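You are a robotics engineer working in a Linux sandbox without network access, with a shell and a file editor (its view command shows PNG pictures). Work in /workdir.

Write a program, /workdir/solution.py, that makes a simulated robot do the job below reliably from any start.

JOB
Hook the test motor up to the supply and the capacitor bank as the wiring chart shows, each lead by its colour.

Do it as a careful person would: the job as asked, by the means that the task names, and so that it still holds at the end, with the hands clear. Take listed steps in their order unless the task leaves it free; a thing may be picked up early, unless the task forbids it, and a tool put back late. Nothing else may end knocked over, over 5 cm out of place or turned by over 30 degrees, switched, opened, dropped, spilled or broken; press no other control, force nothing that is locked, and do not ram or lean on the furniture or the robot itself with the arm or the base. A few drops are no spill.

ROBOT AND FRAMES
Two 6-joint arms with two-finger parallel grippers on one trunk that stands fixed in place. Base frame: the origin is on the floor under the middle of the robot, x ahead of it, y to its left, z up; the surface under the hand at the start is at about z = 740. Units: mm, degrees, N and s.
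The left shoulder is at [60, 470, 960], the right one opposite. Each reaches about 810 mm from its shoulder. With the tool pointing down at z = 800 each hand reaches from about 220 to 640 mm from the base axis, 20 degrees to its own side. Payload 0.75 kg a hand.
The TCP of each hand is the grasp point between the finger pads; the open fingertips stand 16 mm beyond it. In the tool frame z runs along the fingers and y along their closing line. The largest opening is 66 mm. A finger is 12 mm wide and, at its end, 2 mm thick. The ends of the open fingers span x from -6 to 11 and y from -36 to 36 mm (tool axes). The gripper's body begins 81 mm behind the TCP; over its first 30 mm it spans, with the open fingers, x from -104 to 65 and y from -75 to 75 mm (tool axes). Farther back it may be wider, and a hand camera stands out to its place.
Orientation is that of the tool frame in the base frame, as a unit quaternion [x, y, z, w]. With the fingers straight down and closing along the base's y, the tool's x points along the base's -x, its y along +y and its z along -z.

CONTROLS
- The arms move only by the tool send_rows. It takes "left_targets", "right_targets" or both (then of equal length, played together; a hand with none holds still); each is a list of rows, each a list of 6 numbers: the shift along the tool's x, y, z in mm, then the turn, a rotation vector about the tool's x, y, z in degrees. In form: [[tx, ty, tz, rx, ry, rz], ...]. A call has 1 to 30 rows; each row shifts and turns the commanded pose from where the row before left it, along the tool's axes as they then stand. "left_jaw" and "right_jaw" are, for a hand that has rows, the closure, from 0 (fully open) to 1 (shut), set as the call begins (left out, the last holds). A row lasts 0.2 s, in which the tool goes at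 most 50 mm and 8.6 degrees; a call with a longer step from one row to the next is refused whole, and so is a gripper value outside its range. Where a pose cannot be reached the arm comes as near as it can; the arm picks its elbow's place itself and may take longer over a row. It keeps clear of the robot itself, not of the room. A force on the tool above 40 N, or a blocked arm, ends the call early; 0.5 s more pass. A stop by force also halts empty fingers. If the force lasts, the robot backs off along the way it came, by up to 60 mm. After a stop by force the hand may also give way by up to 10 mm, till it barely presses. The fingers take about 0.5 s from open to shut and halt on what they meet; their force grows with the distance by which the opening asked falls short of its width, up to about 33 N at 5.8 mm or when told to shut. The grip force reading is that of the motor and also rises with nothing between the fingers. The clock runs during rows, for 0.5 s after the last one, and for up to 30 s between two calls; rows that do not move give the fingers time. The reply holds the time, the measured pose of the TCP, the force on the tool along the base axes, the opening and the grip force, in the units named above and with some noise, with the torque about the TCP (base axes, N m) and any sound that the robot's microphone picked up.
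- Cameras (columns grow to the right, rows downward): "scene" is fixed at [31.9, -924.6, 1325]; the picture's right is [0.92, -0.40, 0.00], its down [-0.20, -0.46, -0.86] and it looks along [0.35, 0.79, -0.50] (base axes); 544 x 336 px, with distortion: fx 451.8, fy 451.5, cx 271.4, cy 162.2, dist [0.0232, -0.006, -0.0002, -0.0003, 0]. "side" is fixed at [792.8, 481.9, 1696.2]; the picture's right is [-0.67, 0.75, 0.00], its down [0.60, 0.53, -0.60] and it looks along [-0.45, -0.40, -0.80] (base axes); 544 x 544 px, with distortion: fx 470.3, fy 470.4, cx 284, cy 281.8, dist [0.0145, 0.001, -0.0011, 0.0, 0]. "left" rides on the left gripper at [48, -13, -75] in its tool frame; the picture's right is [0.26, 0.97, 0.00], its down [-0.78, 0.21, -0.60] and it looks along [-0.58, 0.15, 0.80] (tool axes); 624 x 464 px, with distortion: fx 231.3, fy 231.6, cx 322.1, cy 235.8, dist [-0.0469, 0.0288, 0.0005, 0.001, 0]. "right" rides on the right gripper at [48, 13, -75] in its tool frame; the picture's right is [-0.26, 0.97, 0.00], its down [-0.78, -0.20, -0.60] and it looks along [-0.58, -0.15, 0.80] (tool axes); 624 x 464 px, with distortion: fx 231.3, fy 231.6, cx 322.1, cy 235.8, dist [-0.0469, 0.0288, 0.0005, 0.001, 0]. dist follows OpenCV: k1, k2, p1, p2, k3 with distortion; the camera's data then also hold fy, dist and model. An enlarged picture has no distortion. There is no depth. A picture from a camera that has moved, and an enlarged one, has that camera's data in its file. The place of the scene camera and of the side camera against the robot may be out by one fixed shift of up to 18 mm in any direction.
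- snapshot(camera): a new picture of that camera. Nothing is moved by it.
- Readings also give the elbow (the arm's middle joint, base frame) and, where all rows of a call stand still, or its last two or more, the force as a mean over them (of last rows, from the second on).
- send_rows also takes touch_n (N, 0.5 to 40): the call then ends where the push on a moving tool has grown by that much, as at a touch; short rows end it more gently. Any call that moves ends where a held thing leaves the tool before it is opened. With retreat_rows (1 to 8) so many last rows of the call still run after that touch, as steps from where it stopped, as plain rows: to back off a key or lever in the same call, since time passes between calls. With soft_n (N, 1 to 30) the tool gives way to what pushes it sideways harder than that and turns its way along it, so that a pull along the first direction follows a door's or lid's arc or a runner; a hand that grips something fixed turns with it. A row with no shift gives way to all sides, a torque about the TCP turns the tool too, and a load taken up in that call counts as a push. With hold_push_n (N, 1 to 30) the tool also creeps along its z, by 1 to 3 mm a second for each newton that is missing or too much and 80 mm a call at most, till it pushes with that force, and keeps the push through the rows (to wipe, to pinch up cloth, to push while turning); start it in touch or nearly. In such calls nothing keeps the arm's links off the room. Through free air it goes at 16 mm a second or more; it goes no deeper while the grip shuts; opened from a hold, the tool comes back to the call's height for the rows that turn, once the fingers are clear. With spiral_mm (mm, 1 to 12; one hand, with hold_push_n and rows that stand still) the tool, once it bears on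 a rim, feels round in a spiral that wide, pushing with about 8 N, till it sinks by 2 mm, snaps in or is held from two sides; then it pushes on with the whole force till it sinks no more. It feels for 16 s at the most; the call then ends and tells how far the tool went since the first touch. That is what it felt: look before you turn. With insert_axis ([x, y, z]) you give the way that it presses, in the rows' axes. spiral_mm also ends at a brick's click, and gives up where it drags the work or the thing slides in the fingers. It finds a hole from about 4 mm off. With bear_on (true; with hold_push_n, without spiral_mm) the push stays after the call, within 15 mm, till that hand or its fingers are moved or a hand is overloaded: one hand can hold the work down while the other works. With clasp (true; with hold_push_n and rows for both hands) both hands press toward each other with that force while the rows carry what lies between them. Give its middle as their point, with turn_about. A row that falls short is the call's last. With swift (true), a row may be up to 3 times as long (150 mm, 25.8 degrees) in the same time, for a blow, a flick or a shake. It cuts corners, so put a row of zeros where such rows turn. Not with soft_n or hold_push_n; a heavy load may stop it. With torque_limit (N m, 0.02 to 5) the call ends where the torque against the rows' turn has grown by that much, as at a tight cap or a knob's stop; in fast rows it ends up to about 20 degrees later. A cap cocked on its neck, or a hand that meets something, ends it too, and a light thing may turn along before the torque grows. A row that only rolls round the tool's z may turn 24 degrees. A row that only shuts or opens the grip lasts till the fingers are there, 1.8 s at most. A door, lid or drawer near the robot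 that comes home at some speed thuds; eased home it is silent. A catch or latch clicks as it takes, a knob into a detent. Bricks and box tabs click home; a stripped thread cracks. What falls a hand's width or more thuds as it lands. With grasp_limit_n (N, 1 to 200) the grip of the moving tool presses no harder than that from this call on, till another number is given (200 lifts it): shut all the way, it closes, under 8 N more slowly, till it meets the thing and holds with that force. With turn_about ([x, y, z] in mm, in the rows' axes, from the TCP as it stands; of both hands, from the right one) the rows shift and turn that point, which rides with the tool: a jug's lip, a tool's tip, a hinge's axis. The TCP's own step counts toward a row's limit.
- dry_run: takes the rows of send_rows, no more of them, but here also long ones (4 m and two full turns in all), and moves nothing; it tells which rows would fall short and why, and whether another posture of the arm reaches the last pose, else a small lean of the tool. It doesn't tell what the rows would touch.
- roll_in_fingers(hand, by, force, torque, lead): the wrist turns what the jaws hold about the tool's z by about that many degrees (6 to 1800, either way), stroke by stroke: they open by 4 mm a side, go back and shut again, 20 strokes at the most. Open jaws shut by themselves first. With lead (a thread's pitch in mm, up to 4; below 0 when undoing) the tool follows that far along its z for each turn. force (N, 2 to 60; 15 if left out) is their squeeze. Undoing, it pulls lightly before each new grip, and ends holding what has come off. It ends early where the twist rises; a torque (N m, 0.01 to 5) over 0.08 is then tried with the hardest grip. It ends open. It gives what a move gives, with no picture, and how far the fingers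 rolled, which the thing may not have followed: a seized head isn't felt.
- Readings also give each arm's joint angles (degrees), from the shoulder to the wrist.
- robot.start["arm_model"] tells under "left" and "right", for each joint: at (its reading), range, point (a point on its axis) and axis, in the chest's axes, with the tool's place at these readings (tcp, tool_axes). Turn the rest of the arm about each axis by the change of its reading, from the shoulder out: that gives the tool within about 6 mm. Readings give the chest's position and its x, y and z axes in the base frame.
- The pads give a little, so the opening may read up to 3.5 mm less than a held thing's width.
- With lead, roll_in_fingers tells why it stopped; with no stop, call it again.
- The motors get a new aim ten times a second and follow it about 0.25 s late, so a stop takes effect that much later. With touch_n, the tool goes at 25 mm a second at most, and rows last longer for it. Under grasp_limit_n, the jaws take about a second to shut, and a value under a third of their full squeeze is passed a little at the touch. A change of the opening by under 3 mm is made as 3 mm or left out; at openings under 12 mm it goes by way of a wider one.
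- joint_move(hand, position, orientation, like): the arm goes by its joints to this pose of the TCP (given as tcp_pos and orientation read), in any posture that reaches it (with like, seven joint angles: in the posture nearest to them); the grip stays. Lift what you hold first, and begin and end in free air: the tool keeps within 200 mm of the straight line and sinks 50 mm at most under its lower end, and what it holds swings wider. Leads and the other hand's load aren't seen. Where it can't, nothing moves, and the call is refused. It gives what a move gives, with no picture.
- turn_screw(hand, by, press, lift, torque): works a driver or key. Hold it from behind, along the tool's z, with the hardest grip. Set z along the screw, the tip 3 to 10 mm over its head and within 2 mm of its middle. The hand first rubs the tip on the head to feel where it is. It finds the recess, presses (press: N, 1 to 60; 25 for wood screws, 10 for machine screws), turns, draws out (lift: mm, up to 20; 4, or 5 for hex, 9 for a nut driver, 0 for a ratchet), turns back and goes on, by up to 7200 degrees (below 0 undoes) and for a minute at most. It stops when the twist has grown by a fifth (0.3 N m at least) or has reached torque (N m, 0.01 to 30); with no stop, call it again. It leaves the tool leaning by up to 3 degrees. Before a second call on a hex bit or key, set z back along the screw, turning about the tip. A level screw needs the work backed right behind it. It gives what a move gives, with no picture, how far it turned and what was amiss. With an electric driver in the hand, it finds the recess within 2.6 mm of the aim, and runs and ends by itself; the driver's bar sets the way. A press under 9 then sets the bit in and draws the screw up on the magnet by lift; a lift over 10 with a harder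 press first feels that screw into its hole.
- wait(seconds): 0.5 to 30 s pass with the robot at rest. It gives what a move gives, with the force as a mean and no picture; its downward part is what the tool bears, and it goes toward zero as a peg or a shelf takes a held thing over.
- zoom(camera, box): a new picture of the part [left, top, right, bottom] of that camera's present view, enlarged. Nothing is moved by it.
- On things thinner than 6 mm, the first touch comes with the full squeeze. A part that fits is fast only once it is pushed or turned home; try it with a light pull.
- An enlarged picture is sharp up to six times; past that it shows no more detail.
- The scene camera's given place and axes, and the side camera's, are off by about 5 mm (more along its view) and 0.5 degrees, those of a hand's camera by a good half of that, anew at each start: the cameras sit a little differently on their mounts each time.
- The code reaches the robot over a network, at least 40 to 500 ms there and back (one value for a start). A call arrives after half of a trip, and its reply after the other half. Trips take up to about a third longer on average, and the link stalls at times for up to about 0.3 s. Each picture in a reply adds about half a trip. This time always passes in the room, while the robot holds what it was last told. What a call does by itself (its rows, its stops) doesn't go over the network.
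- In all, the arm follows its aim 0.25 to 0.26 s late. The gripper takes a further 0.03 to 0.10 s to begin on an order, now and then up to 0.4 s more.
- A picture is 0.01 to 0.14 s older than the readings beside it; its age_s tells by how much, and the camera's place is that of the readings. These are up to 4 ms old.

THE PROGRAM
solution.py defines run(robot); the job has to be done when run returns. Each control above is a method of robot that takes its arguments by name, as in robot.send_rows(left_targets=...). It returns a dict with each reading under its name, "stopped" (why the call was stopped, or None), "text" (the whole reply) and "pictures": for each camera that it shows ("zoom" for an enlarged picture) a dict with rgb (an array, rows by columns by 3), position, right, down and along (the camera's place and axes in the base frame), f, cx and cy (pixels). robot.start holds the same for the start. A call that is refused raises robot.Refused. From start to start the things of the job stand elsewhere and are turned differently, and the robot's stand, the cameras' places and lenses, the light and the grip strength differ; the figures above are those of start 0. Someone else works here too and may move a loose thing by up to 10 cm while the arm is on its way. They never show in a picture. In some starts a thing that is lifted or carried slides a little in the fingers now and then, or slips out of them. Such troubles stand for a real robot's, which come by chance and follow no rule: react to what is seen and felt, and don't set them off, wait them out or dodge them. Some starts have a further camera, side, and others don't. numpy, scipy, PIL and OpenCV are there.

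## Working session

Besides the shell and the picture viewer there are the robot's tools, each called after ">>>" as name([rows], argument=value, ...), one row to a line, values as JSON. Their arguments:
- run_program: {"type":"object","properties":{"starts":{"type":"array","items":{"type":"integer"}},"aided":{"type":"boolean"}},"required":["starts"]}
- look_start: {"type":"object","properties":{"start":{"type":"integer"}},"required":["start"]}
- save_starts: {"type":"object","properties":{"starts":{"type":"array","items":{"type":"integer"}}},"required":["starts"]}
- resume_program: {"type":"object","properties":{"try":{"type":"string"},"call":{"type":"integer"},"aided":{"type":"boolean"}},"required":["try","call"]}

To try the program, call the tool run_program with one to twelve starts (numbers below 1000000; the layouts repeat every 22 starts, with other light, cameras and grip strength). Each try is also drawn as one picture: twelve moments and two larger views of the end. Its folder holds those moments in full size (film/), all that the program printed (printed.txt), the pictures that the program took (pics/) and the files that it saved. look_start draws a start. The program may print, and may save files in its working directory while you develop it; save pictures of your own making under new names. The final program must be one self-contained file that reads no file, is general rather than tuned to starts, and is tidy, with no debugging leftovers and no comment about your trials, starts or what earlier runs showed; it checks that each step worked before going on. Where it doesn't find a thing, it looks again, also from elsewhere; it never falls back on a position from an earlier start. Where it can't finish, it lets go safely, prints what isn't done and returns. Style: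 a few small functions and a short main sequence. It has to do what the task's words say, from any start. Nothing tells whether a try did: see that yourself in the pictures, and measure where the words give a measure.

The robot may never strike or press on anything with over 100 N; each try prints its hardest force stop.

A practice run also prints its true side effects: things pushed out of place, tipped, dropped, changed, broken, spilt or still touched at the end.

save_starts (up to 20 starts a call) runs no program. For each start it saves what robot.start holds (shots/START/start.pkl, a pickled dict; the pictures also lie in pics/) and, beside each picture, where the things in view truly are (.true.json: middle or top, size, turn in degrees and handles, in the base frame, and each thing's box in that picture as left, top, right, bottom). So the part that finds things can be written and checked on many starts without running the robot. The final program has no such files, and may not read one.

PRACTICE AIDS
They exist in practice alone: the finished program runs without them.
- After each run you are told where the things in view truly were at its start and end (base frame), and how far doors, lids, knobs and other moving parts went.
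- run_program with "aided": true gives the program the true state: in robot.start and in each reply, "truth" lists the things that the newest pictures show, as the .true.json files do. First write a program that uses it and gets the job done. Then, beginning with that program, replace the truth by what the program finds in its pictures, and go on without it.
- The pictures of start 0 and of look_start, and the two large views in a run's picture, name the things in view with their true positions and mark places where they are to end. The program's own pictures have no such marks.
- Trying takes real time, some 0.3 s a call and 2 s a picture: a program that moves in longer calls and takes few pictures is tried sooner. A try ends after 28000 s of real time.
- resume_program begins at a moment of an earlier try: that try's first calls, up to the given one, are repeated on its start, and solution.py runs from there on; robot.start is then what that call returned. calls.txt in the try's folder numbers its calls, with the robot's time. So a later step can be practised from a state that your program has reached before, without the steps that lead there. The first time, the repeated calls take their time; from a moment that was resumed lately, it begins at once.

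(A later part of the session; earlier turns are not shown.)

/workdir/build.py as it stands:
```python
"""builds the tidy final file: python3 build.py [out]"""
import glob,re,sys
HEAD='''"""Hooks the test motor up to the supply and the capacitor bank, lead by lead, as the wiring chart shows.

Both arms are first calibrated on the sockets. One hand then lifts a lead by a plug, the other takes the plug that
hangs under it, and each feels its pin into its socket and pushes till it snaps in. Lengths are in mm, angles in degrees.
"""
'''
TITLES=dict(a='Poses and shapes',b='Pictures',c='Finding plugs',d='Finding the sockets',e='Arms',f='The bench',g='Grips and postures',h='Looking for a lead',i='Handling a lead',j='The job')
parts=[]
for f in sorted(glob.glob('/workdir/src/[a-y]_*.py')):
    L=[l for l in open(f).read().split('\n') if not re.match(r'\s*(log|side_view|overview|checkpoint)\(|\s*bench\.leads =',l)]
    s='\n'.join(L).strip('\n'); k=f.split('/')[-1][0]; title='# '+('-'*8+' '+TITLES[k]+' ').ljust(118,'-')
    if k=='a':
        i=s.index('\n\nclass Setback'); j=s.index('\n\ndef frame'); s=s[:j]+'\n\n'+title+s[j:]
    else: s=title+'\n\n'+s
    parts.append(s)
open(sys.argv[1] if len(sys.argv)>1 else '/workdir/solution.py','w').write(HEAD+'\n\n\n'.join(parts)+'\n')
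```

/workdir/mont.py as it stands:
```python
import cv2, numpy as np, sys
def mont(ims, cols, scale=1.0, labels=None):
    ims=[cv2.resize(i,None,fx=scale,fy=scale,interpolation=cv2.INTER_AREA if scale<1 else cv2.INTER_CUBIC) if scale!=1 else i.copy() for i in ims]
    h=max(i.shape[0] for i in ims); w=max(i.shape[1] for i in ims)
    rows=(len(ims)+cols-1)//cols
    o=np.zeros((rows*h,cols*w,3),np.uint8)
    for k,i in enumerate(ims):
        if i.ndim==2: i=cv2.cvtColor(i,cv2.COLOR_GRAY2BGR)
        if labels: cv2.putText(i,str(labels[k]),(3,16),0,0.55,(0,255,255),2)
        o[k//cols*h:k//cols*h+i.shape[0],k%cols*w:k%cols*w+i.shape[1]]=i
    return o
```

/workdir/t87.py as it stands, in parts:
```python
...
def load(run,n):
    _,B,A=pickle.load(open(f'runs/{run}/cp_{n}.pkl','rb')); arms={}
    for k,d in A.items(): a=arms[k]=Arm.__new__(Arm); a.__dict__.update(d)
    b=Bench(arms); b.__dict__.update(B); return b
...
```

>>> resume_program(try="032_start215", call=640)

```text
start 215: the program ran to its end; ended at 1641 s after 96 calls; force stops 0; side effects: none; picture: runs/035_start215/film.png
truly, at the start (base frame, mm): red test lead middle [607.0, 376.0, 743.0]; red test plug middle [737.0, 372.0, 746.0], turned -95.0 degrees; red test plug middle [733.0, 328.0, 746.0], turned -95.0 degrees; blue test lead middle [540.0, 444.0, 743.0]; blue test plug middle [646.0, 519.0, 746.0], turned -57.0 degrees; blue test plug middle [671.0, 481.0, 746.0], turned -57.0 degrees; green test lead middle [379.0, 341.0, 743.0]; green test plug middle [508.0, 377.0, 746.0], turned -84.0 degrees; green test plug middle [513.0, 332.0, 746.0], turned -84.0 degrees; white test lead middle [355.0, -201.0, 744.0]; white test plug middle [489.0, -197.0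, 746.0], turned -98.0 degrees; white test plug middle [483.0, -242.0, 747.0], turned -98.0 degrees; black test lead middle [584.0, -386.0, 743.0]; black test plug middle [708.0, -331.0, 746.0], turned -97.0 degrees; black test plug middle [703.0, -376.0, 746.0], turned -97.0 degrees; yellow test lead middle [469.0, -284.0, 743.0]
truly, at the end (base frame, mm): red test lead middle [561.0, 152.0, 812.0]; red test plug middle [501.0, 215.0, 803.0], turned 90.0 degrees; red test plug middle [501.0, 92.0, 795.0], turned 20.0 degrees; blue test lead middle [576.0, 99.0, 862.0]; blue test plug middle [501.0, 50.0, 795.0], turned 30.0 degrees; blue test plug middle [501.0, 173.0, 803.0], turned 76.0 degrees; green test lead middle [538.0, 105.0, 868.0]; green test plug middle [461.0, 50.0, 795.0], turned 32.0 degrees; green test plug middle [461.0, 173.0, 803.0], turned 89.0 degrees; white test lead middle [537.0, 161.0, 860.0]; white test plug middle [461.0, 215.0, 803.0], turned -179.0 degrees; white test plug middle [461.0, 92.0, 795.0], turned 50.0 degrees; black test lead middle [481.0, 41.0, 848.0]; black test plug middle [501.0, 8.0, 795.0], turned 86.0 degrees; black test plug middle [501.0, -73.0, 803.0], turned 127.0 degrees; yellow test lead middle [470.0, -282.0, 743.0]
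```

```bash
cd /workdir && cut -c1-110 runs/035_start215/log.txt | head -62; python3 - <<'E'
import glob,cv2,pickle
from mont import mont
V=[pickle.load(open(f,'rb')) for f in sorted(glob.glob('runs/035_start215/views/*.pkl'))]
ims=[cv2.imdecode(v['pic']['rgb'],1)[...,::-1].copy() for v in V]
cv2.imwrite('v/a.png',mont([ims[k] for k in (2,4,6,8)],4,0.7,labels=[2,4,6,8]))
E
```

```text
CHECKPOINT green call 641 clock 1457.9 view 0
  carry PE [ 60.3  40.5  74.5 -58.5  31.5  83.9] [ 62.3  55.6  62.9 -56.1  42.   87.6] 10 -1.18
  held 0 [-1.2  0.4 -2.8  0.5 -0.2 -0.6] 0.79 12.0
  aim 1 [-0.7  0.  -0.5] [-0.1 -0.2  0.1] 7 1.0
  held 2 [-1.2  0.3 -2.8  0.5 -0.7 -0.1] 0.8 12.0
  aim 3 [-0.4  0.1 -0.5] [-0.  -0.1  0.1] 5 1.0
  upstream [ 1.8 -1.7 -0. ]
  over [ 2.3 -1.5 -2.8] 1467.8
  !! stopped send_rows  it sank and bears again, or is held from two sides; the com press_home
  .. the right tool went since the first touch: [-0.4, 0.0, -5.3]
  felt [-0.4  0.1  8. ] [-2.9 -3.9  7. ] 1476.5 
  press 14 [-0.6  0.1  8.1] [ 1.  -0.4  8.1] 
  press 20 [-0.7 -0.4 10.3] [ 0.7  0.5 19. ] 
  press 25 [-0.8 -0.6 11.1] [ 1.8  2.8 24.4] 
  press 29 [-0.7 -0.6 11.4] [ 0.9  1.4 28.5] 
  unload [-0.2  0.2 10.1] [ 0.2 -1.   0.2] 
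  afresh
  gap 12.0
  press 14 [-0.1 -0.5  8.3] [ 2.4  4.5 14.5] 
  press 20 [-0.1 -0.4  8.5] [ 2.9  5.2 18.1] 
  press 25 [-0.5 -0.6  9.1] [-1.2 -3.4 25.7] 
  press 29 [-0.5 -0.7  9.6] [-1.  -2.7 30.2] 
  unload [-0.  -0.2  8.7] [1.  1.8 1.2] 
  pull 6 [0.1 0.1 8.1] [ 3.   4.5 -5.9] 12.0 
  pull 12 [-0.6  0.8  5. ] [ -1.5  -3.1 -10. ] 12.2 
  pull 17 [-2.3  1.4  0.5] [ -1.8  -1.5 -10.9] 12.2 
  pull 21 [ -1.5   5.  -25.4] [ 4.9  9.9 -4.3] 12.2 
  held 4 [ 0.2  0.1  1.8  0.6  6.4 -0.1] 0.81 12.2
  aim 5 [-0.5  0.3  0.1] [-0.1 -0.2  0.2] 6 1.0
   sweep [ 1.1 15.9 -1.3] [-3.8 -8.4  2.2]
   sweep [-10.4   8.7  -0.4] [-3.7 -6.2  2.5]
   sweep [-9.9  6.6 -0.8] [ 3.1  9.9 -1.4]
   sweep [-9.1 -8.8 -0.7] [ 3.3  8.9 -1.7]
   sweep [ -4.2 -18.5  -0.7] [ 5.   8.6 -2. ]
   sweep [  6.2 -14.3  -0.7] [ 4.2  6.4 -2.8]
   sweep [16.7  2.2 -3.5] [-2.  -5.3  2.6]
   sweep [10.3  9.2 -0.6] [-3.4 -8.1  2.6]
   sweep [ 1.1 15.2 -0.4] [-4.1 -8.3  2.7]
   sweep [ 0.9  6.4 -4.6] [ 4.5  9.7 -5.1]
  held 6 [-0.2  0.1  1.9  0.   7.   0.2] 0.78 12.0
  aim 7 [-0.7  0.2 -0.2] [-0.1 -0.2  0.2] 6 1.0
   sidle [ -1.    0.8 -50.8] [ 1.9  3.5 -4.2]
   sidle [ 14.6  -0.3 -50. ] [ 4.5  8.7 -4.3]
   sidle [14.3 -1.  -8.6] [-1.3 -2.4  2.4]
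   sidle [-0.6  2.  -6.1] [-3.7 -7.2  2.6]
  held 8 [-0.2  0.1  1.8 -0.1  6.4 -0.4] 0.82 12.0
  aim 9 [-0.7  0.2 -0.1] [-0.1 -0.2  0.2] 6 1.0
  upstream [ 0.7 -0.7 -0. ]
  over [-1.2 -0.8 -3.6] 1559.5
  .. the right tool went since the first touch: [0.5, -0.1, -6.1]
  felt [-2.3 -0.   9.7] [-0.8 -1.1  8.3] 1577.4 
  press 14 [-2.2 -0.2  9.8] [ 0.3  2.7 12.6] 
  press 20 [-1.5 -0.4 14.1] [ 3.   2.3 16.6] heard: snap
  unload [-1.4 -0.4 13.6] [ 3.1  5.4 -1.6] heard: snap
 seated PE True
CHECKPOINT green call 713 clock 1598.8 view 10
  carry EARTH [ 28.7  12.5 112.8 -47.7  31.8  68.4] [  54.    33.4  114.  -101.9   44.   143.2] 0 0.0
  held 10 [-0.9  0.4 -3.2  0.5  2.6  0.9] 0.8 11.8
  aim 11 [-0.2  0.1  0.2] [0.1 0.1 0.1] 3 1.0
  held 12 [-0.8  0.4 -3.2  0.4  2.6  0.3] 0.79 11.8
  aim 13 [-0.2  0.2  0. ] [ 0.2  0.2 -0. ] 4 1.0
  upstream [1.6 1.4 0. ]
```

View /workdir/v/a.png

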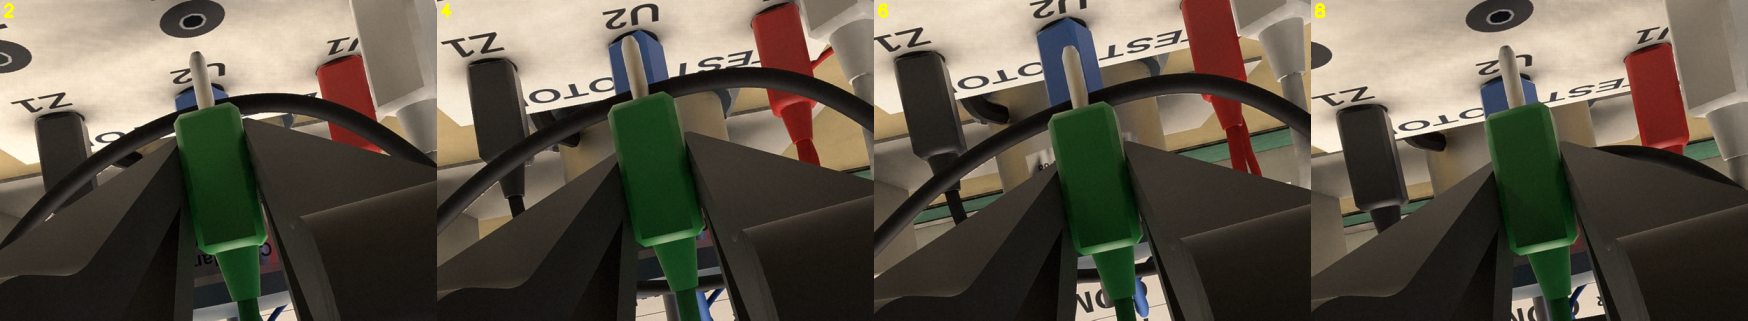

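```bash
cd /workdir && python3 build.py && python3 -m py_compile solution.py && diff final_032.py solution.py; cp solution.py final_036.py; rm -rf src_036; cp -r src src_036; awk 'length>135' solution.py | wc -l
```

```text
1429a1430,1435
> def sidle_up(arm, goal):
>     """Comes down before a socket and nears it low, so that a cord in the air is pushed aside and not carried down."""
>     for way, height in ((0, 50), (15, 50), (15, 3), (0, 3)):
>         arm.move(arm.toward(goal @ shift(way, 0, 14 - height), point=arm.held @ shift(0, 0, 28)), speed=60)
> 
> 
1446c1452
<     After a push that has stalled, the ground round the socket is swept even if it looks free.
---
>     A push that has stalled may have had a cord under the plug, even if the socket looks free.
1459a1466,1467
>     if stalled:
>         sidle_up(arm, goal)
1484c1492,1493
< PUSHES = [(14, 0, 0), (20, 0, 0), (25, 0, 0), (29, 0, 0), (32, 0, 0), (33, 0, 4), (33, 0, -4), (34, 2, 0), (34, -2, 0)]
---
> PUSHES = [(14, 0, 0), (20, 0, 0), (25, 0, 0), (29, 0, 0)]
> HARD_PUSHES = [(32, 0, 0), (33, 0, 4), (33, 0, -4), (34, 2, 0), (34, -2, 0)]  # a last resort, as they can pinch a cord
1515c1524
< def press_home(arm, goal):
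---
> def press_home(arm, goal, hard):
1519,1520c1528,1529
<     if sunk and push(arm, goal, aim, PUSHES[:4]) and "snap" not in arm.heard and take_afresh(arm, goal):
<         push(arm, goal, arm.pose @ arm.held, PUSHES)
---
>     if sunk and push(arm, goal, aim, PUSHES) and "snap" not in arm.heard and take_afresh(arm, goal):
>         push(arm, goal, arm.pose @ arm.held, PUSHES + HARD_PUSHES if hard else PUSHES)
1559c1568
<         sunk, home = press_home(arm, goal)
---
>         sunk, home = press_home(arm, goal, hard=attempt > 1)
0
```

>>> run_program(starts=[242,243,246,247,248,250,251,253,255,257,261,263])

```text
start 242: the program ran to its end; ended at 1438 s after 619 calls; force stops 0; side effects: none; picture: runs/036_start242/film.png
truly, at the start (base frame, mm): red test lead middle [278.0, 359.0, 745.0]; red test plug middle [412.0, 359.0, 747.0], turned -103.0 degrees; red test plug middle [404.0, 315.0, 746.0], turned -98.0 degrees; blue test lead middle [292.0, 400.0, 744.0]; blue test plug middle [383.0, 487.0, 746.0], turned -65.0 degrees; blue test plug middle [423.0, 453.0, 746.0], turned -62.0 degrees; green test lead middle [340.0, 243.0, 743.0]; green test plug middle [472.0, 218.0, 746.0], turned -111.0 degrees; green test plug middle [456.0, 176.0, 746.0], turned -111.0 degrees; white test lead middle [422.0, -354.0, 744.0]; white test plug middle [546.0, -297.0, 746.0], turned -74.0 degrees; white test plug middle [551.0, -339.0, 746.0], turned -80.0 degrees; black test lead middle [455.0, -414.0, 744.0]; black test plug middle [586.0, -439.0, 746.0], turned -110.0 degrees; black test plug middle [571.0, -482.0, 746.0], turned -111.0 degrees; yellow test lead middle [341.0, -353.0, 745.0]
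truly, at the end (base frame, mm): red test lead middle [426.0, 38.0, 861.0]; red test plug middle [351.0, 115.0, 803.0], turned -100.0 degrees; red test plug middle [351.0, -8.0, 795.0], turned 170.0 degrees; blue test lead middle [425.0, 0.0, 869.0]; blue test plug middle [351.0, -50.0, 795.0], turned -10.0 degrees; blue test plug middle [351.0, 73.0, 803.0], turned 89.0 degrees; green test lead middle [384.0, 12.0, 859.0]; green test plug middle [311.0, 73.0, 803.0], turned 129.0 degrees; green test plug middle [311.0, -50.0, 795.0], turned -1.0 degrees; white test lead middle [349.0, 97.0, 836.0]; white test plug middle [311.0, 115.0, 803.0], turned -179.0 degrees; white test plug middle [311.0, -8.0, 795.0], turned 159.0 degrees; black test lead middle [423.0, -125.0, 822.0]; black test plug middle [351.0, -92.0, 795.0], turned 171.0 degrees; black test plug middle [351.0, -173.0, 803.0], turned 89.0 degrees; yellow test lead middle [384.0, -147.0, 822.0]

start 243: the program ran to its end; ended at 1634 s after 772 calls; force stops 0; side effects: none; picture: runs/036_start243/film.png
truly, at the start (base frame, mm): red test lead middle [306.0, 210.0, 743.0]; red test plug middle [435.0, 244.0, 746.0], turned -83.0 degrees; red test plug middle [440.0, 199.0, 746.0], turned -83.0 degrees; blue test lead middle [410.0, 395.0, 744.0]; blue test plug middle [544.0, 418.0, 746.0], turned -86.0 degrees; blue test plug middle [540.0, 375.0, 746.0], turned -89.0 degrees; green test lead middle [435.0, 326.0, 743.0]; green test plug middle [563.0, 295.0, 746.0], turned -109.0 degrees; green test plug middle [549.0, 252.0, 746.0], turned -115.0 degrees; white test lead middle [376.0, -341.0, 743.0]; white test plug middle [509.0, -329.0, 746.0], turned -94.0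 degrees; white test plug middle [506.0, -374.0, 746.0], turned -94.0 degrees; black test lead middle [504.0, -477.0, 743.0]; black test plug middle [605.0, -387.0, 746.0], turned -62.0 degrees; black test plug middle [626.0, -427.0, 746.0], turned -62.0 degrees; yellow test lead middle [312.0, -455.0, 743.0]
truly, at the end (base frame, mm): red test lead middle [466.0, 41.0, 830.0]; red test plug middle [401.0, 115.0, 803.0], turned 89.0 degrees; red test plug middle [401.0, -8.0, 795.0], turned -20.0 degrees; blue test lead middle [465.0, 11.0, 832.0]; blue test plug middle [401.0, 73.0, 803.0], turned 89.0 degrees; blue test plug middle [401.0, -50.0, 795.0], turned -11.0 degrees; green test lead middle [436.0, -6.0, 862.0]; green test plug middle [361.0, -50.0, 795.0], turned -10.0 degrees; green test plug middle [361.0, 73.0, 803.0], turned 90.0 degrees; white test lead middle [433.0, 65.0, 856.0]; white test plug middle [361.0, 115.0, 803.0], turned 159.0 degrees; white test plug middle [361.0, -8.0, 795.0], turned 79.0 degrees; black test lead middle [474.0, -133.0, 822.0]; black test plug middle [401.0, -92.0, 795.0], turned 150.0 degrees; black test plug middle [401.0, -173.0, 803.0], turned 89.0 degrees; yellow test lead middle [437.0, -123.0, 875.0]
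Setback with the black lead: the plug does not sit well between the fingers.
Setback with the yellow lead: the plug does not sit well between the fingers.
Setback with the yellow lead: the plug does not sit well between the fingers.

start 246: the program ran to its end; ended at 2485 s after 1130 calls; force stops 0; side effects: none; picture: runs/036_start246/film.png
truly, at the start (base frame, mm): red test lead middle [564.0, 274.0, 743.0]; red test plug middle [694.0, 304.0, 746.0], turned -87.0 degrees; red test plug middle [697.0, 259.0, 746.0], turned -87.0 degrees; blue test lead middle [498.0, 445.0, 743.0]; blue test plug middle [630.0, 424.0, 746.0], turned -109.0 degrees; blue test plug middle [616.0, 381.0, 746.0], turned -109.0 degrees; green test lead middle [458.0, 211.0, 743.0]; green test plug middle [566.0, 222.0, 746.0], turned -64.0 degrees; green test plug middle [586.0, 181.0, 746.0], turned -64.0 degrees; white test lead middle [403.0, -309.0, 743.0]; white test plug middle [536.0, -298.0, 746.0], turned -95.0 degrees; white test plug middle [533.0, -342.0, 746.0], turned -95.0 degrees; black test lead middle [547.0, -433.0, 743.0]; black test plug middle [669.0, -378.0, 746.0], turned -75.0 degrees; black test plug middle [681.0, -422.0, 746.0], turned -75.0 degrees; yellow test lead middle [557.0, -202.0, 764.0]
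truly, at the end (base frame, mm): red test lead middle [556.0, 42.0, 810.0]; red test plug middle [501.0, 115.0, 803.0], turned 79.0 degrees; red test plug middle [501.0, -8.0, 795.0], turned 0.0 degrees; blue test lead middle [561.0, 7.0, 819.0]; blue test plug middle [501.0, 73.0, 803.0], turned 58.0 degrees; blue test plug middle [501.0, -50.0, 795.0], turned -10.0 degrees; green test lead middle [511.0, -12.0, 840.0]; green test plug middle [461.0, 73.0, 803.0], turned 158.0 degrees; green test plug middle [461.0, -50.0, 795.0], turned 70.0 degrees; white test lead middle [532.0, 64.0, 843.0]; white test plug middle [461.0, 115.0, 803.0], turned 159.0 degrees; white test plug middle [461.0, -8.0, 795.0], turned 91.0 degrees; black test lead middle [564.0, -136.0, 808.0]; black test plug middle [501.0, -92.0, 795.0], turned 131.0 degrees; black test plug middle [501.0, -173.0, 803.0], turned 91.0 degrees; yellow test lead middle [531.0, -139.0, 820.0]
Setback with the yellow lead: stopped in row 6 (right hand): the held thing left the tool; the commanded pose is now the measured one.
Setback with the yellow lead: the plug does not sit well between the fingers.
Setback with the yellow lead: the plug does not sit well between the fingers.
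Setback with the yellow lead: the plug does not sit well between the fingers.
Setback with the yellow lead: the plug does not sit well between the fingers.
Setback with the yellow lead: the plug does not sit well between the fingers.
Setback with the yellow lead: the hanging plug is not in sight.

start 247: the program ran to its end; ended at 1456 s after 680 calls; force stops 0; side effects: none; picture: runs/036_start247/film.png
truly, at the start (base frame, mm): red test lead middle [510.0, 320.0, 743.0]; red test plug middle [638.0, 281.0, 746.0], turned -117.0 degrees; red test plug middle [618.0, 241.0, 746.0], turned -117.0 degrees; blue test lead middle [395.0, 437.0, 743.0]; blue test plug middle [529.0, 433.0, 746.0], turned -101.0 degrees; blue test plug middle [520.0, 389.0, 746.0], turned -101.0 degrees; green test lead middle [406.0, 213.0, 743.0]; green test plug middle [522.0, 273.0, 746.0], turned -65.0 degrees; green test plug middle [541.0, 233.0, 746.0], turned -65.0 degrees; white test lead middle [495.0, -182.0, 769.0]; white test plug middle [611.0, -225.0, 746.0], turned -116.0 degrees; white test plug middle [591.0, -265.0, 746.0], turned -116.0 degrees; black test lead middle [440.0, -512.0, 743.0]; black test plug middle [574.0, -500.0, 746.0], turned -95.0 degrees; black test plug middle [570.0, -545.0, 746.0], turned -95.0 degrees; yellow test lead middle [428.0, -394.0, 743.0]
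truly, at the end (base frame, mm): red test lead middle [513.0, 44.0, 813.0]; red test plug middle [451.0, 115.0, 803.0], turned 90.0 degrees; red test plug middle [451.0, -8.0, 795.0], turned 0.0 degrees; blue test lead middle [522.0, 16.0, 826.0]; blue test plug middle [451.0, 73.0, 803.0], turned 119.0 degrees; blue test plug middle [451.0, -50.0, 795.0], turned -10.0 degrees; green test lead middle [480.0, 8.0, 841.0]; green test plug middle [411.0, 73.0, 803.0], turned 90.0 degrees; green test plug middle [411.0, -50.0, 795.0], turned -1.0 degrees; white test lead middle [483.0, 39.0, 828.0]; white test plug middle [411.0, 115.0, 803.0], turned 91.0 degrees; white test plug middle [411.0, -8.0, 796.0], turned -89.0 degrees; black test lead middle [517.0, -132.0, 809.0]; black test plug middle [451.0, -92.0, 795.0], turned 150.0 degrees; black test plug middle [451.0, -173.0, 803.0], turned 90.0 degrees; yellow test lead middle [485.0, -128.0, 828.0]

start 248: the program ran to its end; ended at 1440 s after 665 calls; force stops 0; side effects: none; picture: runs/036_start248/film.png
truly, at the start (base frame, mm): red test lead middle [425.0, 473.0, 743.0]; red test plug middle [553.0, 509.0, 746.0], turned -84.0 degrees; red test plug middle [558.0, 465.0, 746.0], turned -84.0 degrees; blue test lead middle [520.0, 541.0, 743.0]; blue test plug middle [644.0, 588.0, 746.0], turned -76.0 degrees; blue test plug middle [655.0, 545.0, 746.0], turned -76.0 degrees; green test lead middle [449.0, 360.0, 743.0]; green test plug middle [546.0, 350.0, 746.0], turned -61.0 degrees; green test plug middle [568.0, 311.0, 746.0], turned -61.0 degrees; white test lead middle [346.0, -213.0, 743.0]; white test plug middle [477.0, -185.0, 746.0], turned -88.0 degrees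; white test plug middle [479.0, -230.0, 746.0], turned -88.0 degrees; black test lead middle [537.0, -296.0, 744.0]; black test plug middle [664.0, -261.0, 746.0], turned -83.0 degrees; black test plug middle [670.0, -306.0, 746.0], turned -83.0 degrees; yellow test lead middle [413.0, -356.0, 743.0]
truly, at the end (base frame, mm): red test lead middle [518.0, 186.0, 889.0]; red test plug middle [451.0, 142.0, 795.0], turned 51.0 degrees; red test plug middle [451.0, 265.0, 803.0], turned 89.0 degrees; blue test lead middle [511.0, 149.0, 899.0]; blue test plug middle [451.0, 100.0, 795.0], turned 41.0 degrees; blue test plug middle [451.0, 223.0, 803.0], turned 90.0 degrees; green test lead middle [461.0, 153.0, 884.0]; green test plug middle [411.0, 223.0, 803.0], turned -160.0 degrees; green test plug middle [411.0, 100.0, 795.0], turned 120.0 degrees; white test lead middle [446.0, 241.0, 843.0]; white test plug middle [411.0, 265.0, 803.0], turned -179.0 degrees; white test plug middle [411.0, 142.0, 795.0], turned 130.0 degrees; black test lead middle [519.0, 28.0, 824.0]; black test plug middle [451.0, 58.0, 795.0], turned -158.0 degrees; black test plug middle [451.0, -23.0, 803.0], turned 91.0 degrees; yellow test lead middle [483.0, 28.0, 829.0]

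start 250: the program ran to its end; ended at 2136 s after 877 calls; force stops 0; side effects: none; picture: runs/036_start250/film.png
truly, at the start (base frame, mm): red test lead middle [518.0, 403.0, 744.0]; red test plug middle [619.0, 490.0, 746.0], turned -60.0 degrees; red test plug middle [641.0, 451.0, 746.0], turned -60.0 degrees; blue test lead middle [467.0, 516.0, 743.0]; blue test plug middle [579.0, 590.0, 746.0], turned -66.0 degrees; blue test plug middle [597.0, 549.0, 746.0], turned -66.0 degrees; green test lead middle [389.0, 358.0, 743.0]; green test plug middle [504.0, 417.0, 746.0], turned -63.0 degrees; green test plug middle [525.0, 377.0, 746.0], turned -63.0 degrees; white test lead middle [507.0, -144.0, 743.0]; white test plug middle [633.0, -92.0, 746.0], turned -95.0 degrees; white test plug middle [629.0, -137.0, 746.0], turned -95.0 degrees; black test lead middle [386.0, -312.0, 743.0]; black test plug middle [510.0, -363.0, 746.0], turned -122.0 degrees; black test plug middle [486.0, -401.0, 746.0], turned -122.0 degrees; yellow test lead middle [565.0, -163.0, 748.0]
truly, at the end (base frame, mm): red test lead middle [509.0, 200.0, 805.0]; red test plug middle [451.0, 265.0, 803.0], turned 95.0 degrees; red test plug middle [451.0, 142.0, 795.0], turned 49.0 degrees; blue test lead middle [512.0, 163.0, 812.0]; blue test plug middle [451.0, 223.0, 803.0], turned 90.0 degrees; blue test plug middle [451.0, 100.0, 795.0], turned 39.0 degrees; green test lead middle [483.0, 159.0, 844.0]; green test plug middle [411.0, 223.0, 803.0], turned 91.0 degrees; green test plug middle [411.0, 100.0, 795.0], turned 30.0 degrees; white test lead middle [475.0, 214.0, 837.0]; white test plug middle [411.0, 142.0, 795.0], turned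 -50.0 degrees; white test plug middle [411.0, 265.0, 803.0], turned 1.0 degrees; black test lead middle [524.0, 27.0, 838.0]; black test plug middle [451.0, 58.0, 795.0], turned -160.0 degrees; black test plug middle [451.0, -23.0, 803.0], turned 90.0 degrees; yellow test lead middle [487.0, 29.0, 867.0]
Setback with the white lead: the plug does not sit well between the fingers.
Setback with the white lead: the plug does not go in.
Setback with the yellow lead: the fingers did not close on the hanging plug.

start 251: the program ran to its end; ended at 1725 s after 821 calls; force stops 0; side effects: none; picture: runs/036_start251/film.png
truly, at the start (base frame, mm): red test lead middle [427.0, 368.0, 743.0]; red test plug middle [525.0, 459.0, 746.0], turned -57.0 degrees; red test plug middle [550.0, 422.0, 746.0], turned -57.0 degrees; blue test lead middle [282.0, 560.0, 743.0]; blue test plug middle [407.0, 606.0, 746.0], turned -79.0 degrees; blue test plug middle [416.0, 562.0, 746.0], turned -79.0 degrees; green test lead middle [443.0, 230.0, 753.0]; green test plug middle [555.0, 257.0, 746.0], turned -88.0 degrees; green test plug middle [557.0, 212.0, 746.0], turned -88.0 degrees; white test lead middle [386.0, -196.0, 743.0]; white test plug middle [503.0, -127.0, 746.0], turned -91.0 degrees; white test plug middle [502.0, -172.0, 746.0], turned -91.0 degrees; black test lead middle [383.0, -450.0, 743.0]; black test plug middle [515.0, -427.0, 746.0], turned -90.0 degrees; black test plug middle [515.0, -472.0, 746.0], turned -90.0 degrees; yellow test lead middle [334.0, -374.0, 743.0]
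truly, at the end (base frame, mm): red test lead middle [431.0, 135.0, 858.0]; red test plug middle [351.0, 92.0, 795.0], turned 20.0 degrees; red test plug middle [351.0, 215.0, 803.0], turned 86.0 degrees; blue test lead middle [419.0, 113.0, 829.0]; blue test plug middle [351.0, 173.0, 803.0], turned 100.0 degrees; blue test plug middle [351.0, 50.0, 795.0], turned 21.0 degrees; green test lead middle [375.0, 139.0, 834.0]; green test plug middle [311.0, 173.0, 803.0], turned 120.0 degrees; green test plug middle [311.0, 50.0, 795.0], turned 51.0 degrees; white test lead middle [379.0, 166.0, 844.0]; white test plug middle [311.0, 92.0, 795.0], turned -50.0 degrees; white test plug middle [311.0, 215.0, 803.0], turned 0.0 degrees; black test lead middle [421.0, -21.0, 836.0]; black test plug middle [351.0, 8.0, 795.0], turned -159.0 degrees; black test plug middle [351.0, -73.0, 803.0], turned 100.0 degrees; yellow test lead middle [375.0, 7.0, 864.0]
Setback with the white lead: the plug is not where it was.
Setback with the white lead: the plug does not go in.

start 253: the program ran to its end; ended at 1497 s after 716 calls; force stops 0; side effects: none; picture: runs/036_start253/film.png
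truly, at the start (base frame, mm): red test lead middle [360.0, 408.0, 743.0]; red test plug middle [485.0, 457.0, 746.0], turned -78.0 degrees; red test plug middle [494.0, 413.0, 746.0], turned -78.0 degrees; blue test lead middle [489.0, 614.0, 743.0]; blue test plug middle [610.0, 558.0, 746.0], turned -124.0 degrees; blue test plug middle [585.0, 521.0, 746.0], turned -124.0 degrees; green test lead middle [417.0, 297.0, 743.0]; green test plug middle [520.0, 298.0, 746.0], turned -63.0 degrees; green test plug middle [541.0, 258.0, 746.0], turned -63.0 degrees; white test lead middle [515.0, -90.0, 743.0]; white test plug middle [632.0, -149.0, 746.0], turned -126.0 degrees; white test plug middle [606.0, -185.0, 746.0], turned -126.0 degrees; black test lead middle [495.0, -381.0, 743.0]; black test plug middle [624.0, -419.0, 746.0], turned -116.0 degrees; black test plug middle [604.0, -459.0, 746.0], turned -116.0 degrees; yellow test lead middle [393.0, -295.0, 743.0]
truly, at the end (base frame, mm): red test lead middle [472.0, 135.0, 875.0]; red test plug middle [401.0, 92.0, 795.0], turned 19.0 degrees; red test plug middle [401.0, 215.0, 803.0], turned 90.0 degrees; blue test lead middle [474.0, 102.0, 878.0]; blue test plug middle [401.0, 50.0, 795.0], turned 9.0 degrees; blue test plug middle [401.0, 173.0, 803.0], turned 89.0 degrees; green test lead middle [415.0, 109.0, 880.0]; green test plug middle [361.0, 173.0, 803.0], turned -170.0 degrees; green test plug middle [361.0, 50.0, 795.0], turned 110.0 degrees; white test lead middle [431.0, 164.0, 881.0]; white test plug middle [361.0, 92.0, 795.0], turned 110.0 degrees; white test plug middle [361.0, 215.0, 803.0], turned 179.0 degrees; black test lead middle [472.0, -22.0, 837.0]; black test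 plug middle [401.0, 8.0, 795.0], turned -160.0 degrees; black test plug middle [401.0, -73.0, 803.0], turned 90.0 degrees; yellow test lead middle [424.0, -11.0, 893.0]

start 255: the program ran to its end; ended at 1389 s after 632 calls; force stops 0; side effects: none; picture: runs/036_start255/film.png
truly, at the start (base frame, mm): red test lead middle [575.0, 347.0, 743.0]; red test plug middle [690.0, 416.0, 746.0], turned -69.0 degrees; red test plug middle [706.0, 374.0, 746.0], turned -69.0 degrees; blue test lead middle [394.0, 469.0, 743.0]; blue test plug middle [482.0, 569.0, 746.0], turned -51.0 degrees; blue test plug middle [510.0, 535.0, 746.0], turned -51.0 degrees; green test lead middle [563.0, 284.0, 744.0]; green test plug middle [666.0, 296.0, 746.0], turned -57.0 degrees; green test plug middle [690.0, 258.0, 746.0], turned -57.0 degrees; white test lead middle [397.0, -249.0, 744.0]; white test plug middle [531.0, -248.0, 747.0], turned -101.0 degrees; white test plug middle [525.0, -293.0, 747.0], turned -98.0 degrees; black test lead middle [589.0, -391.0, 743.0]; black test plug middle [717.0, -348.0, 746.0], turned -85.0 degrees; black test plug middle [721.0, -393.0, 746.0], turned -85.0 degrees; yellow test lead middle [471.0, -258.0, 743.0]
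truly, at the end (base frame, mm): red test lead middle [558.0, 153.0, 808.0]; red test plug middle [501.0, 215.0, 803.0], turned 90.0 degrees; red test plug middle [501.0, 92.0, 795.0], turned 50.0 degrees; blue test lead middle [576.0, 100.0, 862.0]; blue test plug middle [501.0, 50.0, 795.0], turned 31.0 degrees; blue test plug middle [501.0, 173.0, 803.0], turned 99.0 degrees; green test lead middle [535.0, 104.0, 847.0]; green test plug middle [461.0, 50.0, 795.0], turned 114.0 degrees; green test plug middle [461.0, 173.0, 803.0], turned 90.0 degrees; white test lead middle [538.0, 169.0, 855.0]; white test plug middle [461.0, 92.0, 795.0], turned 131.0 degrees; white test plug middle [461.0, 215.0, 803.0], turned -179.0 degrees; black test lead middle [554.0, 16.0, 877.0]; black test plug middle [501.0, -73.0, 803.0], turned 125.0 degrees; black test plug middle [501.0, 8.0, 795.0], turned 179.0 degrees; yellow test lead middle [535.0, -20.0, 864.0]

start 257: the program ran to its end; ended at 1639 s after 711 calls; force stops 0; side effects: none; picture: runs/036_start257/film.png
truly, at the start (base frame, mm): red test lead middle [517.0, 313.0, 743.0]; red test plug middle [612.0, 407.0, 746.0], turned -55.0 degrees; red test plug middle [638.0, 371.0, 746.0], turned -55.0 degrees; blue test lead middle [389.0, 462.0, 743.0]; blue test plug middle [495.0, 543.0, 746.0], turned -62.0 degrees; blue test plug middle [516.0, 504.0, 746.0], turned -62.0 degrees; green test lead middle [513.0, 284.0, 745.0]; green test plug middle [615.0, 243.0, 746.0], turned -56.0 degrees; green test plug middle [527.0, 161.0, 746.0], turned -91.0 degrees; white test lead middle [492.0, -238.0, 743.0]; white test plug middle [580.0, -166.0, 746.0], turned -114.0 degrees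; white test plug middle [561.0, -207.0, 746.0], turned -114.0 degrees; black test lead middle [414.0, -547.0, 743.0]; black test plug middle [527.0, -476.0, 746.0], turned -67.0 degrees; black test plug middle [545.0, -518.0, 746.0], turned -67.0 degrees; yellow test lead middle [468.0, -328.0, 743.0]
truly, at the end (base frame, mm): red test lead middle [511.0, 97.0, 812.0]; red test plug middle [451.0, 165.0, 803.0], turned 89.0 degrees; red test plug middle [451.0, 42.0, 795.0], turned 11.0 degrees; blue test lead middle [526.0, 50.0, 853.0]; blue test plug middle [451.0, 0.0, 795.0], turned 0.0 degrees; blue test plug middle [451.0, 123.0, 803.0], turned 90.0 degrees; green test lead middle [478.0, 30.0, 877.0]; green test plug middle [411.0, 0.0, 795.0], turned 89.0 degrees; green test plug middle [411.0, 123.0, 803.0], turned -160.0 degrees; white test lead middle [481.0, 96.0, 838.0]; white test plug middle [411.0, 165.0, 803.0], turned 90.0 degrees; white test plug middle [411.0, 42.0, 795.0], turned 39.0 degrees; black test lead middle [521.0, -47.0, 867.0]; black test plug middle [451.0, -123.0, 803.0], turned 90.0 degrees; black test plug middle [451.0, -42.0, 795.0], turned 170.0 degrees; yellow test lead middle [452.0, -25.0, 838.0]

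start 261: the program ran to its end; ended at 1660 s after 719 calls; force stops 0; side effects: none; picture: runs/036_start261/film.png
truly, at the start (base frame, mm): red test lead middle [367.0, 272.0, 743.0]; red test plug middle [499.0, 292.0, 746.0], turned -91.0 degrees; red test plug middle [498.0, 247.0, 746.0], turned -91.0 degrees; blue test lead middle [433.0, 360.0, 743.0]; blue test plug middle [564.0, 390.0, 746.0], turned -87.0 degrees; blue test plug middle [566.0, 345.0, 746.0], turned -87.0 degrees; green test lead middle [478.0, 232.0, 746.0]; green test plug middle [591.0, 189.0, 746.0], turned -101.0 degrees; green test plug middle [582.0, 145.0, 746.0], turned -101.0 degrees; white test lead middle [431.0, -322.0, 743.0]; white test plug middle [544.0, -253.0, 746.0], turned -90.0 degrees; white test plug middle [543.0, -298.0, 746.0], turned -90.0 degrees; black test lead middle [499.0, -409.0, 743.0]; black test plug middle [632.0, -398.0, 746.0], turned -95.0 degrees; black test plug middle [628.0, -443.0, 746.0], turned -95.0 degrees; yellow test lead middle [542.0, -289.0, 749.0]
truly, at the end (base frame, mm): red test lead middle [518.0, 40.0, 841.0]; red test plug middle [451.0, 115.0, 803.0], turned 80.0 degrees; red test plug middle [451.0, -8.0, 795.0], turned -11.0 degrees; blue test lead middle [517.0, -19.0, 869.0]; blue test plug middle [451.0, -50.0, 795.0], turned -21.0 degrees; blue test plug middle [451.0, 73.0, 803.0], turned 89.0 degrees; green test lead middle [477.0, -1.0, 872.0]; green test plug middle [411.0, 73.0, 803.0], turned 90.0 degrees; green test plug middle [411.0, -50.0, 795.0], turned -20.0 degrees; white test lead middle [489.0, 60.0, 872.0]; white test plug middle [411.0, -8.0, 795.0], turned -19.0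 degrees; white test plug middle [411.0, 115.0, 803.0], turned 69.0 degrees; black test lead middle [515.0, -132.0, 811.0]; black test plug middle [451.0, -92.0, 795.0], turned 140.0 degrees; black test plug middle [451.0, -173.0, 803.0], turned 90.0 degrees; yellow test lead middle [478.0, -141.0, 822.0]
Setback with the white lead: the hanging plug is not in sight.

start 263: the program ran to its end; ended at 1489 s after 639 calls; force stops 0; side effects: none; picture: runs/036_start263/film.png
truly, at the start (base frame, mm): red test lead middle [524.0, 430.0, 748.0]; red test plug middle [654.0, 410.0, 746.0], turned -106.0 degrees; red test plug middle [641.0, 367.0, 746.0], turned -107.0 degrees; blue test lead middle [481.0, 481.0, 744.0]; blue test plug middle [597.0, 549.0, 746.0], turned -69.0 degrees; blue test plug middle [612.0, 506.0, 746.0], turned -69.0 degrees; green test lead middle [408.0, 439.0, 743.0]; green test plug middle [532.0, 391.0, 747.0], turned -121.0 degrees; green test plug middle [510.0, 352.0, 746.0], turned -120.0 degrees; white test lead middle [410.0, -252.0, 744.0]; white test plug middle [507.0, -161.0, 746.0], turned -55.0 degrees; white test plug middle [533.0, -197.0, 746.0], turned -59.0 degrees; black test lead middle [341.0, -483.0, 743.0]; black test plug middle [459.0, -418.0, 746.0], turned -71.0 degrees; black test plug middle [473.0, -461.0, 746.0], turned -71.0 degrees; yellow test lead middle [342.0, -313.0, 743.0]
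truly, at the end (base frame, mm): red test lead middle [460.0, 148.0, 805.0]; red test plug middle [401.0, 215.0, 803.0], turned 90.0 degrees; red test plug middle [401.0, 92.0, 795.0], turned 20.0 degrees; blue test lead middle [464.0, 112.0, 821.0]; blue test plug middle [401.0, 173.0, 803.0], turned 89.0 degrees; blue test plug middle [401.0, 50.0, 795.0], turned 10.0 degrees; green test lead middle [437.0, 114.0, 842.0]; green test plug middle [361.0, 173.0, 803.0], turned 130.0 degrees; green test plug middle [361.0, 50.0, 795.0], turned 21.0 degrees; white test lead middle [402.0, 194.0, 846.0]; white test plug middle [361.0, 215.0, 803.0], turned 179.0 degrees; white test plug middle [361.0, 92.0, 795.0], turned 141.0 degrees; black test lead middle [470.0, 5.0, 867.0]; black test plug middle [401.0, -73.0, 803.0], turned 94.0 degrees; black test plug middle [401.0, 8.0, 795.0], turned -170.0 degrees; yellow test lead middle [433.0, -36.0, 869.0]
```

```bash
cd /workdir && cat > last5.py <<'E'
import sys,glob,cv2,re
from mont import mont
out=sys.argv[1]; ims=[];labs=[]
for d in sys.argv[2:]:
    fs=sorted(glob.glob(d+'/pics/*_zoom.png'),key=lambda f:int(re.findall(r'(\d+)_zoom',f)[0]))[-4:]
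    ims+=[cv2.imread(f) for f in fs]; labs+=[d[-3:]+' '+f.split('/')[-1][:-9] for f in fs]
cv2.imwrite(out,mont(ims,4,0.75,labels=labs))
E
python3 last5.py v/a.png runs/036_start{242,243,246,247}; python3 last5.py v/b.png runs/036_start{248,250,251,253}; python3 last5.py v/c.png runs/036_start{255,257,261,263}; cmp solution.py final_036.py; grep -c "Not done" runs/036_*/printed.txt
```

```text
runs/036_start242/printed.txt:0
runs/036_start243/printed.txt:0
runs/036_start246/printed.txt:0
runs/036_start247/printed.txt:0
runs/036_start248/printed.txt:0
runs/036_start250/printed.txt:0
runs/036_start251/printed.txt:0
runs/036_start253/printed.txt:0
runs/036_start255/printed.txt:0
runs/036_start257/printed.txt:0
runs/036_start261/printed.txt:0
runs/036_start263/printed.txt:0
```

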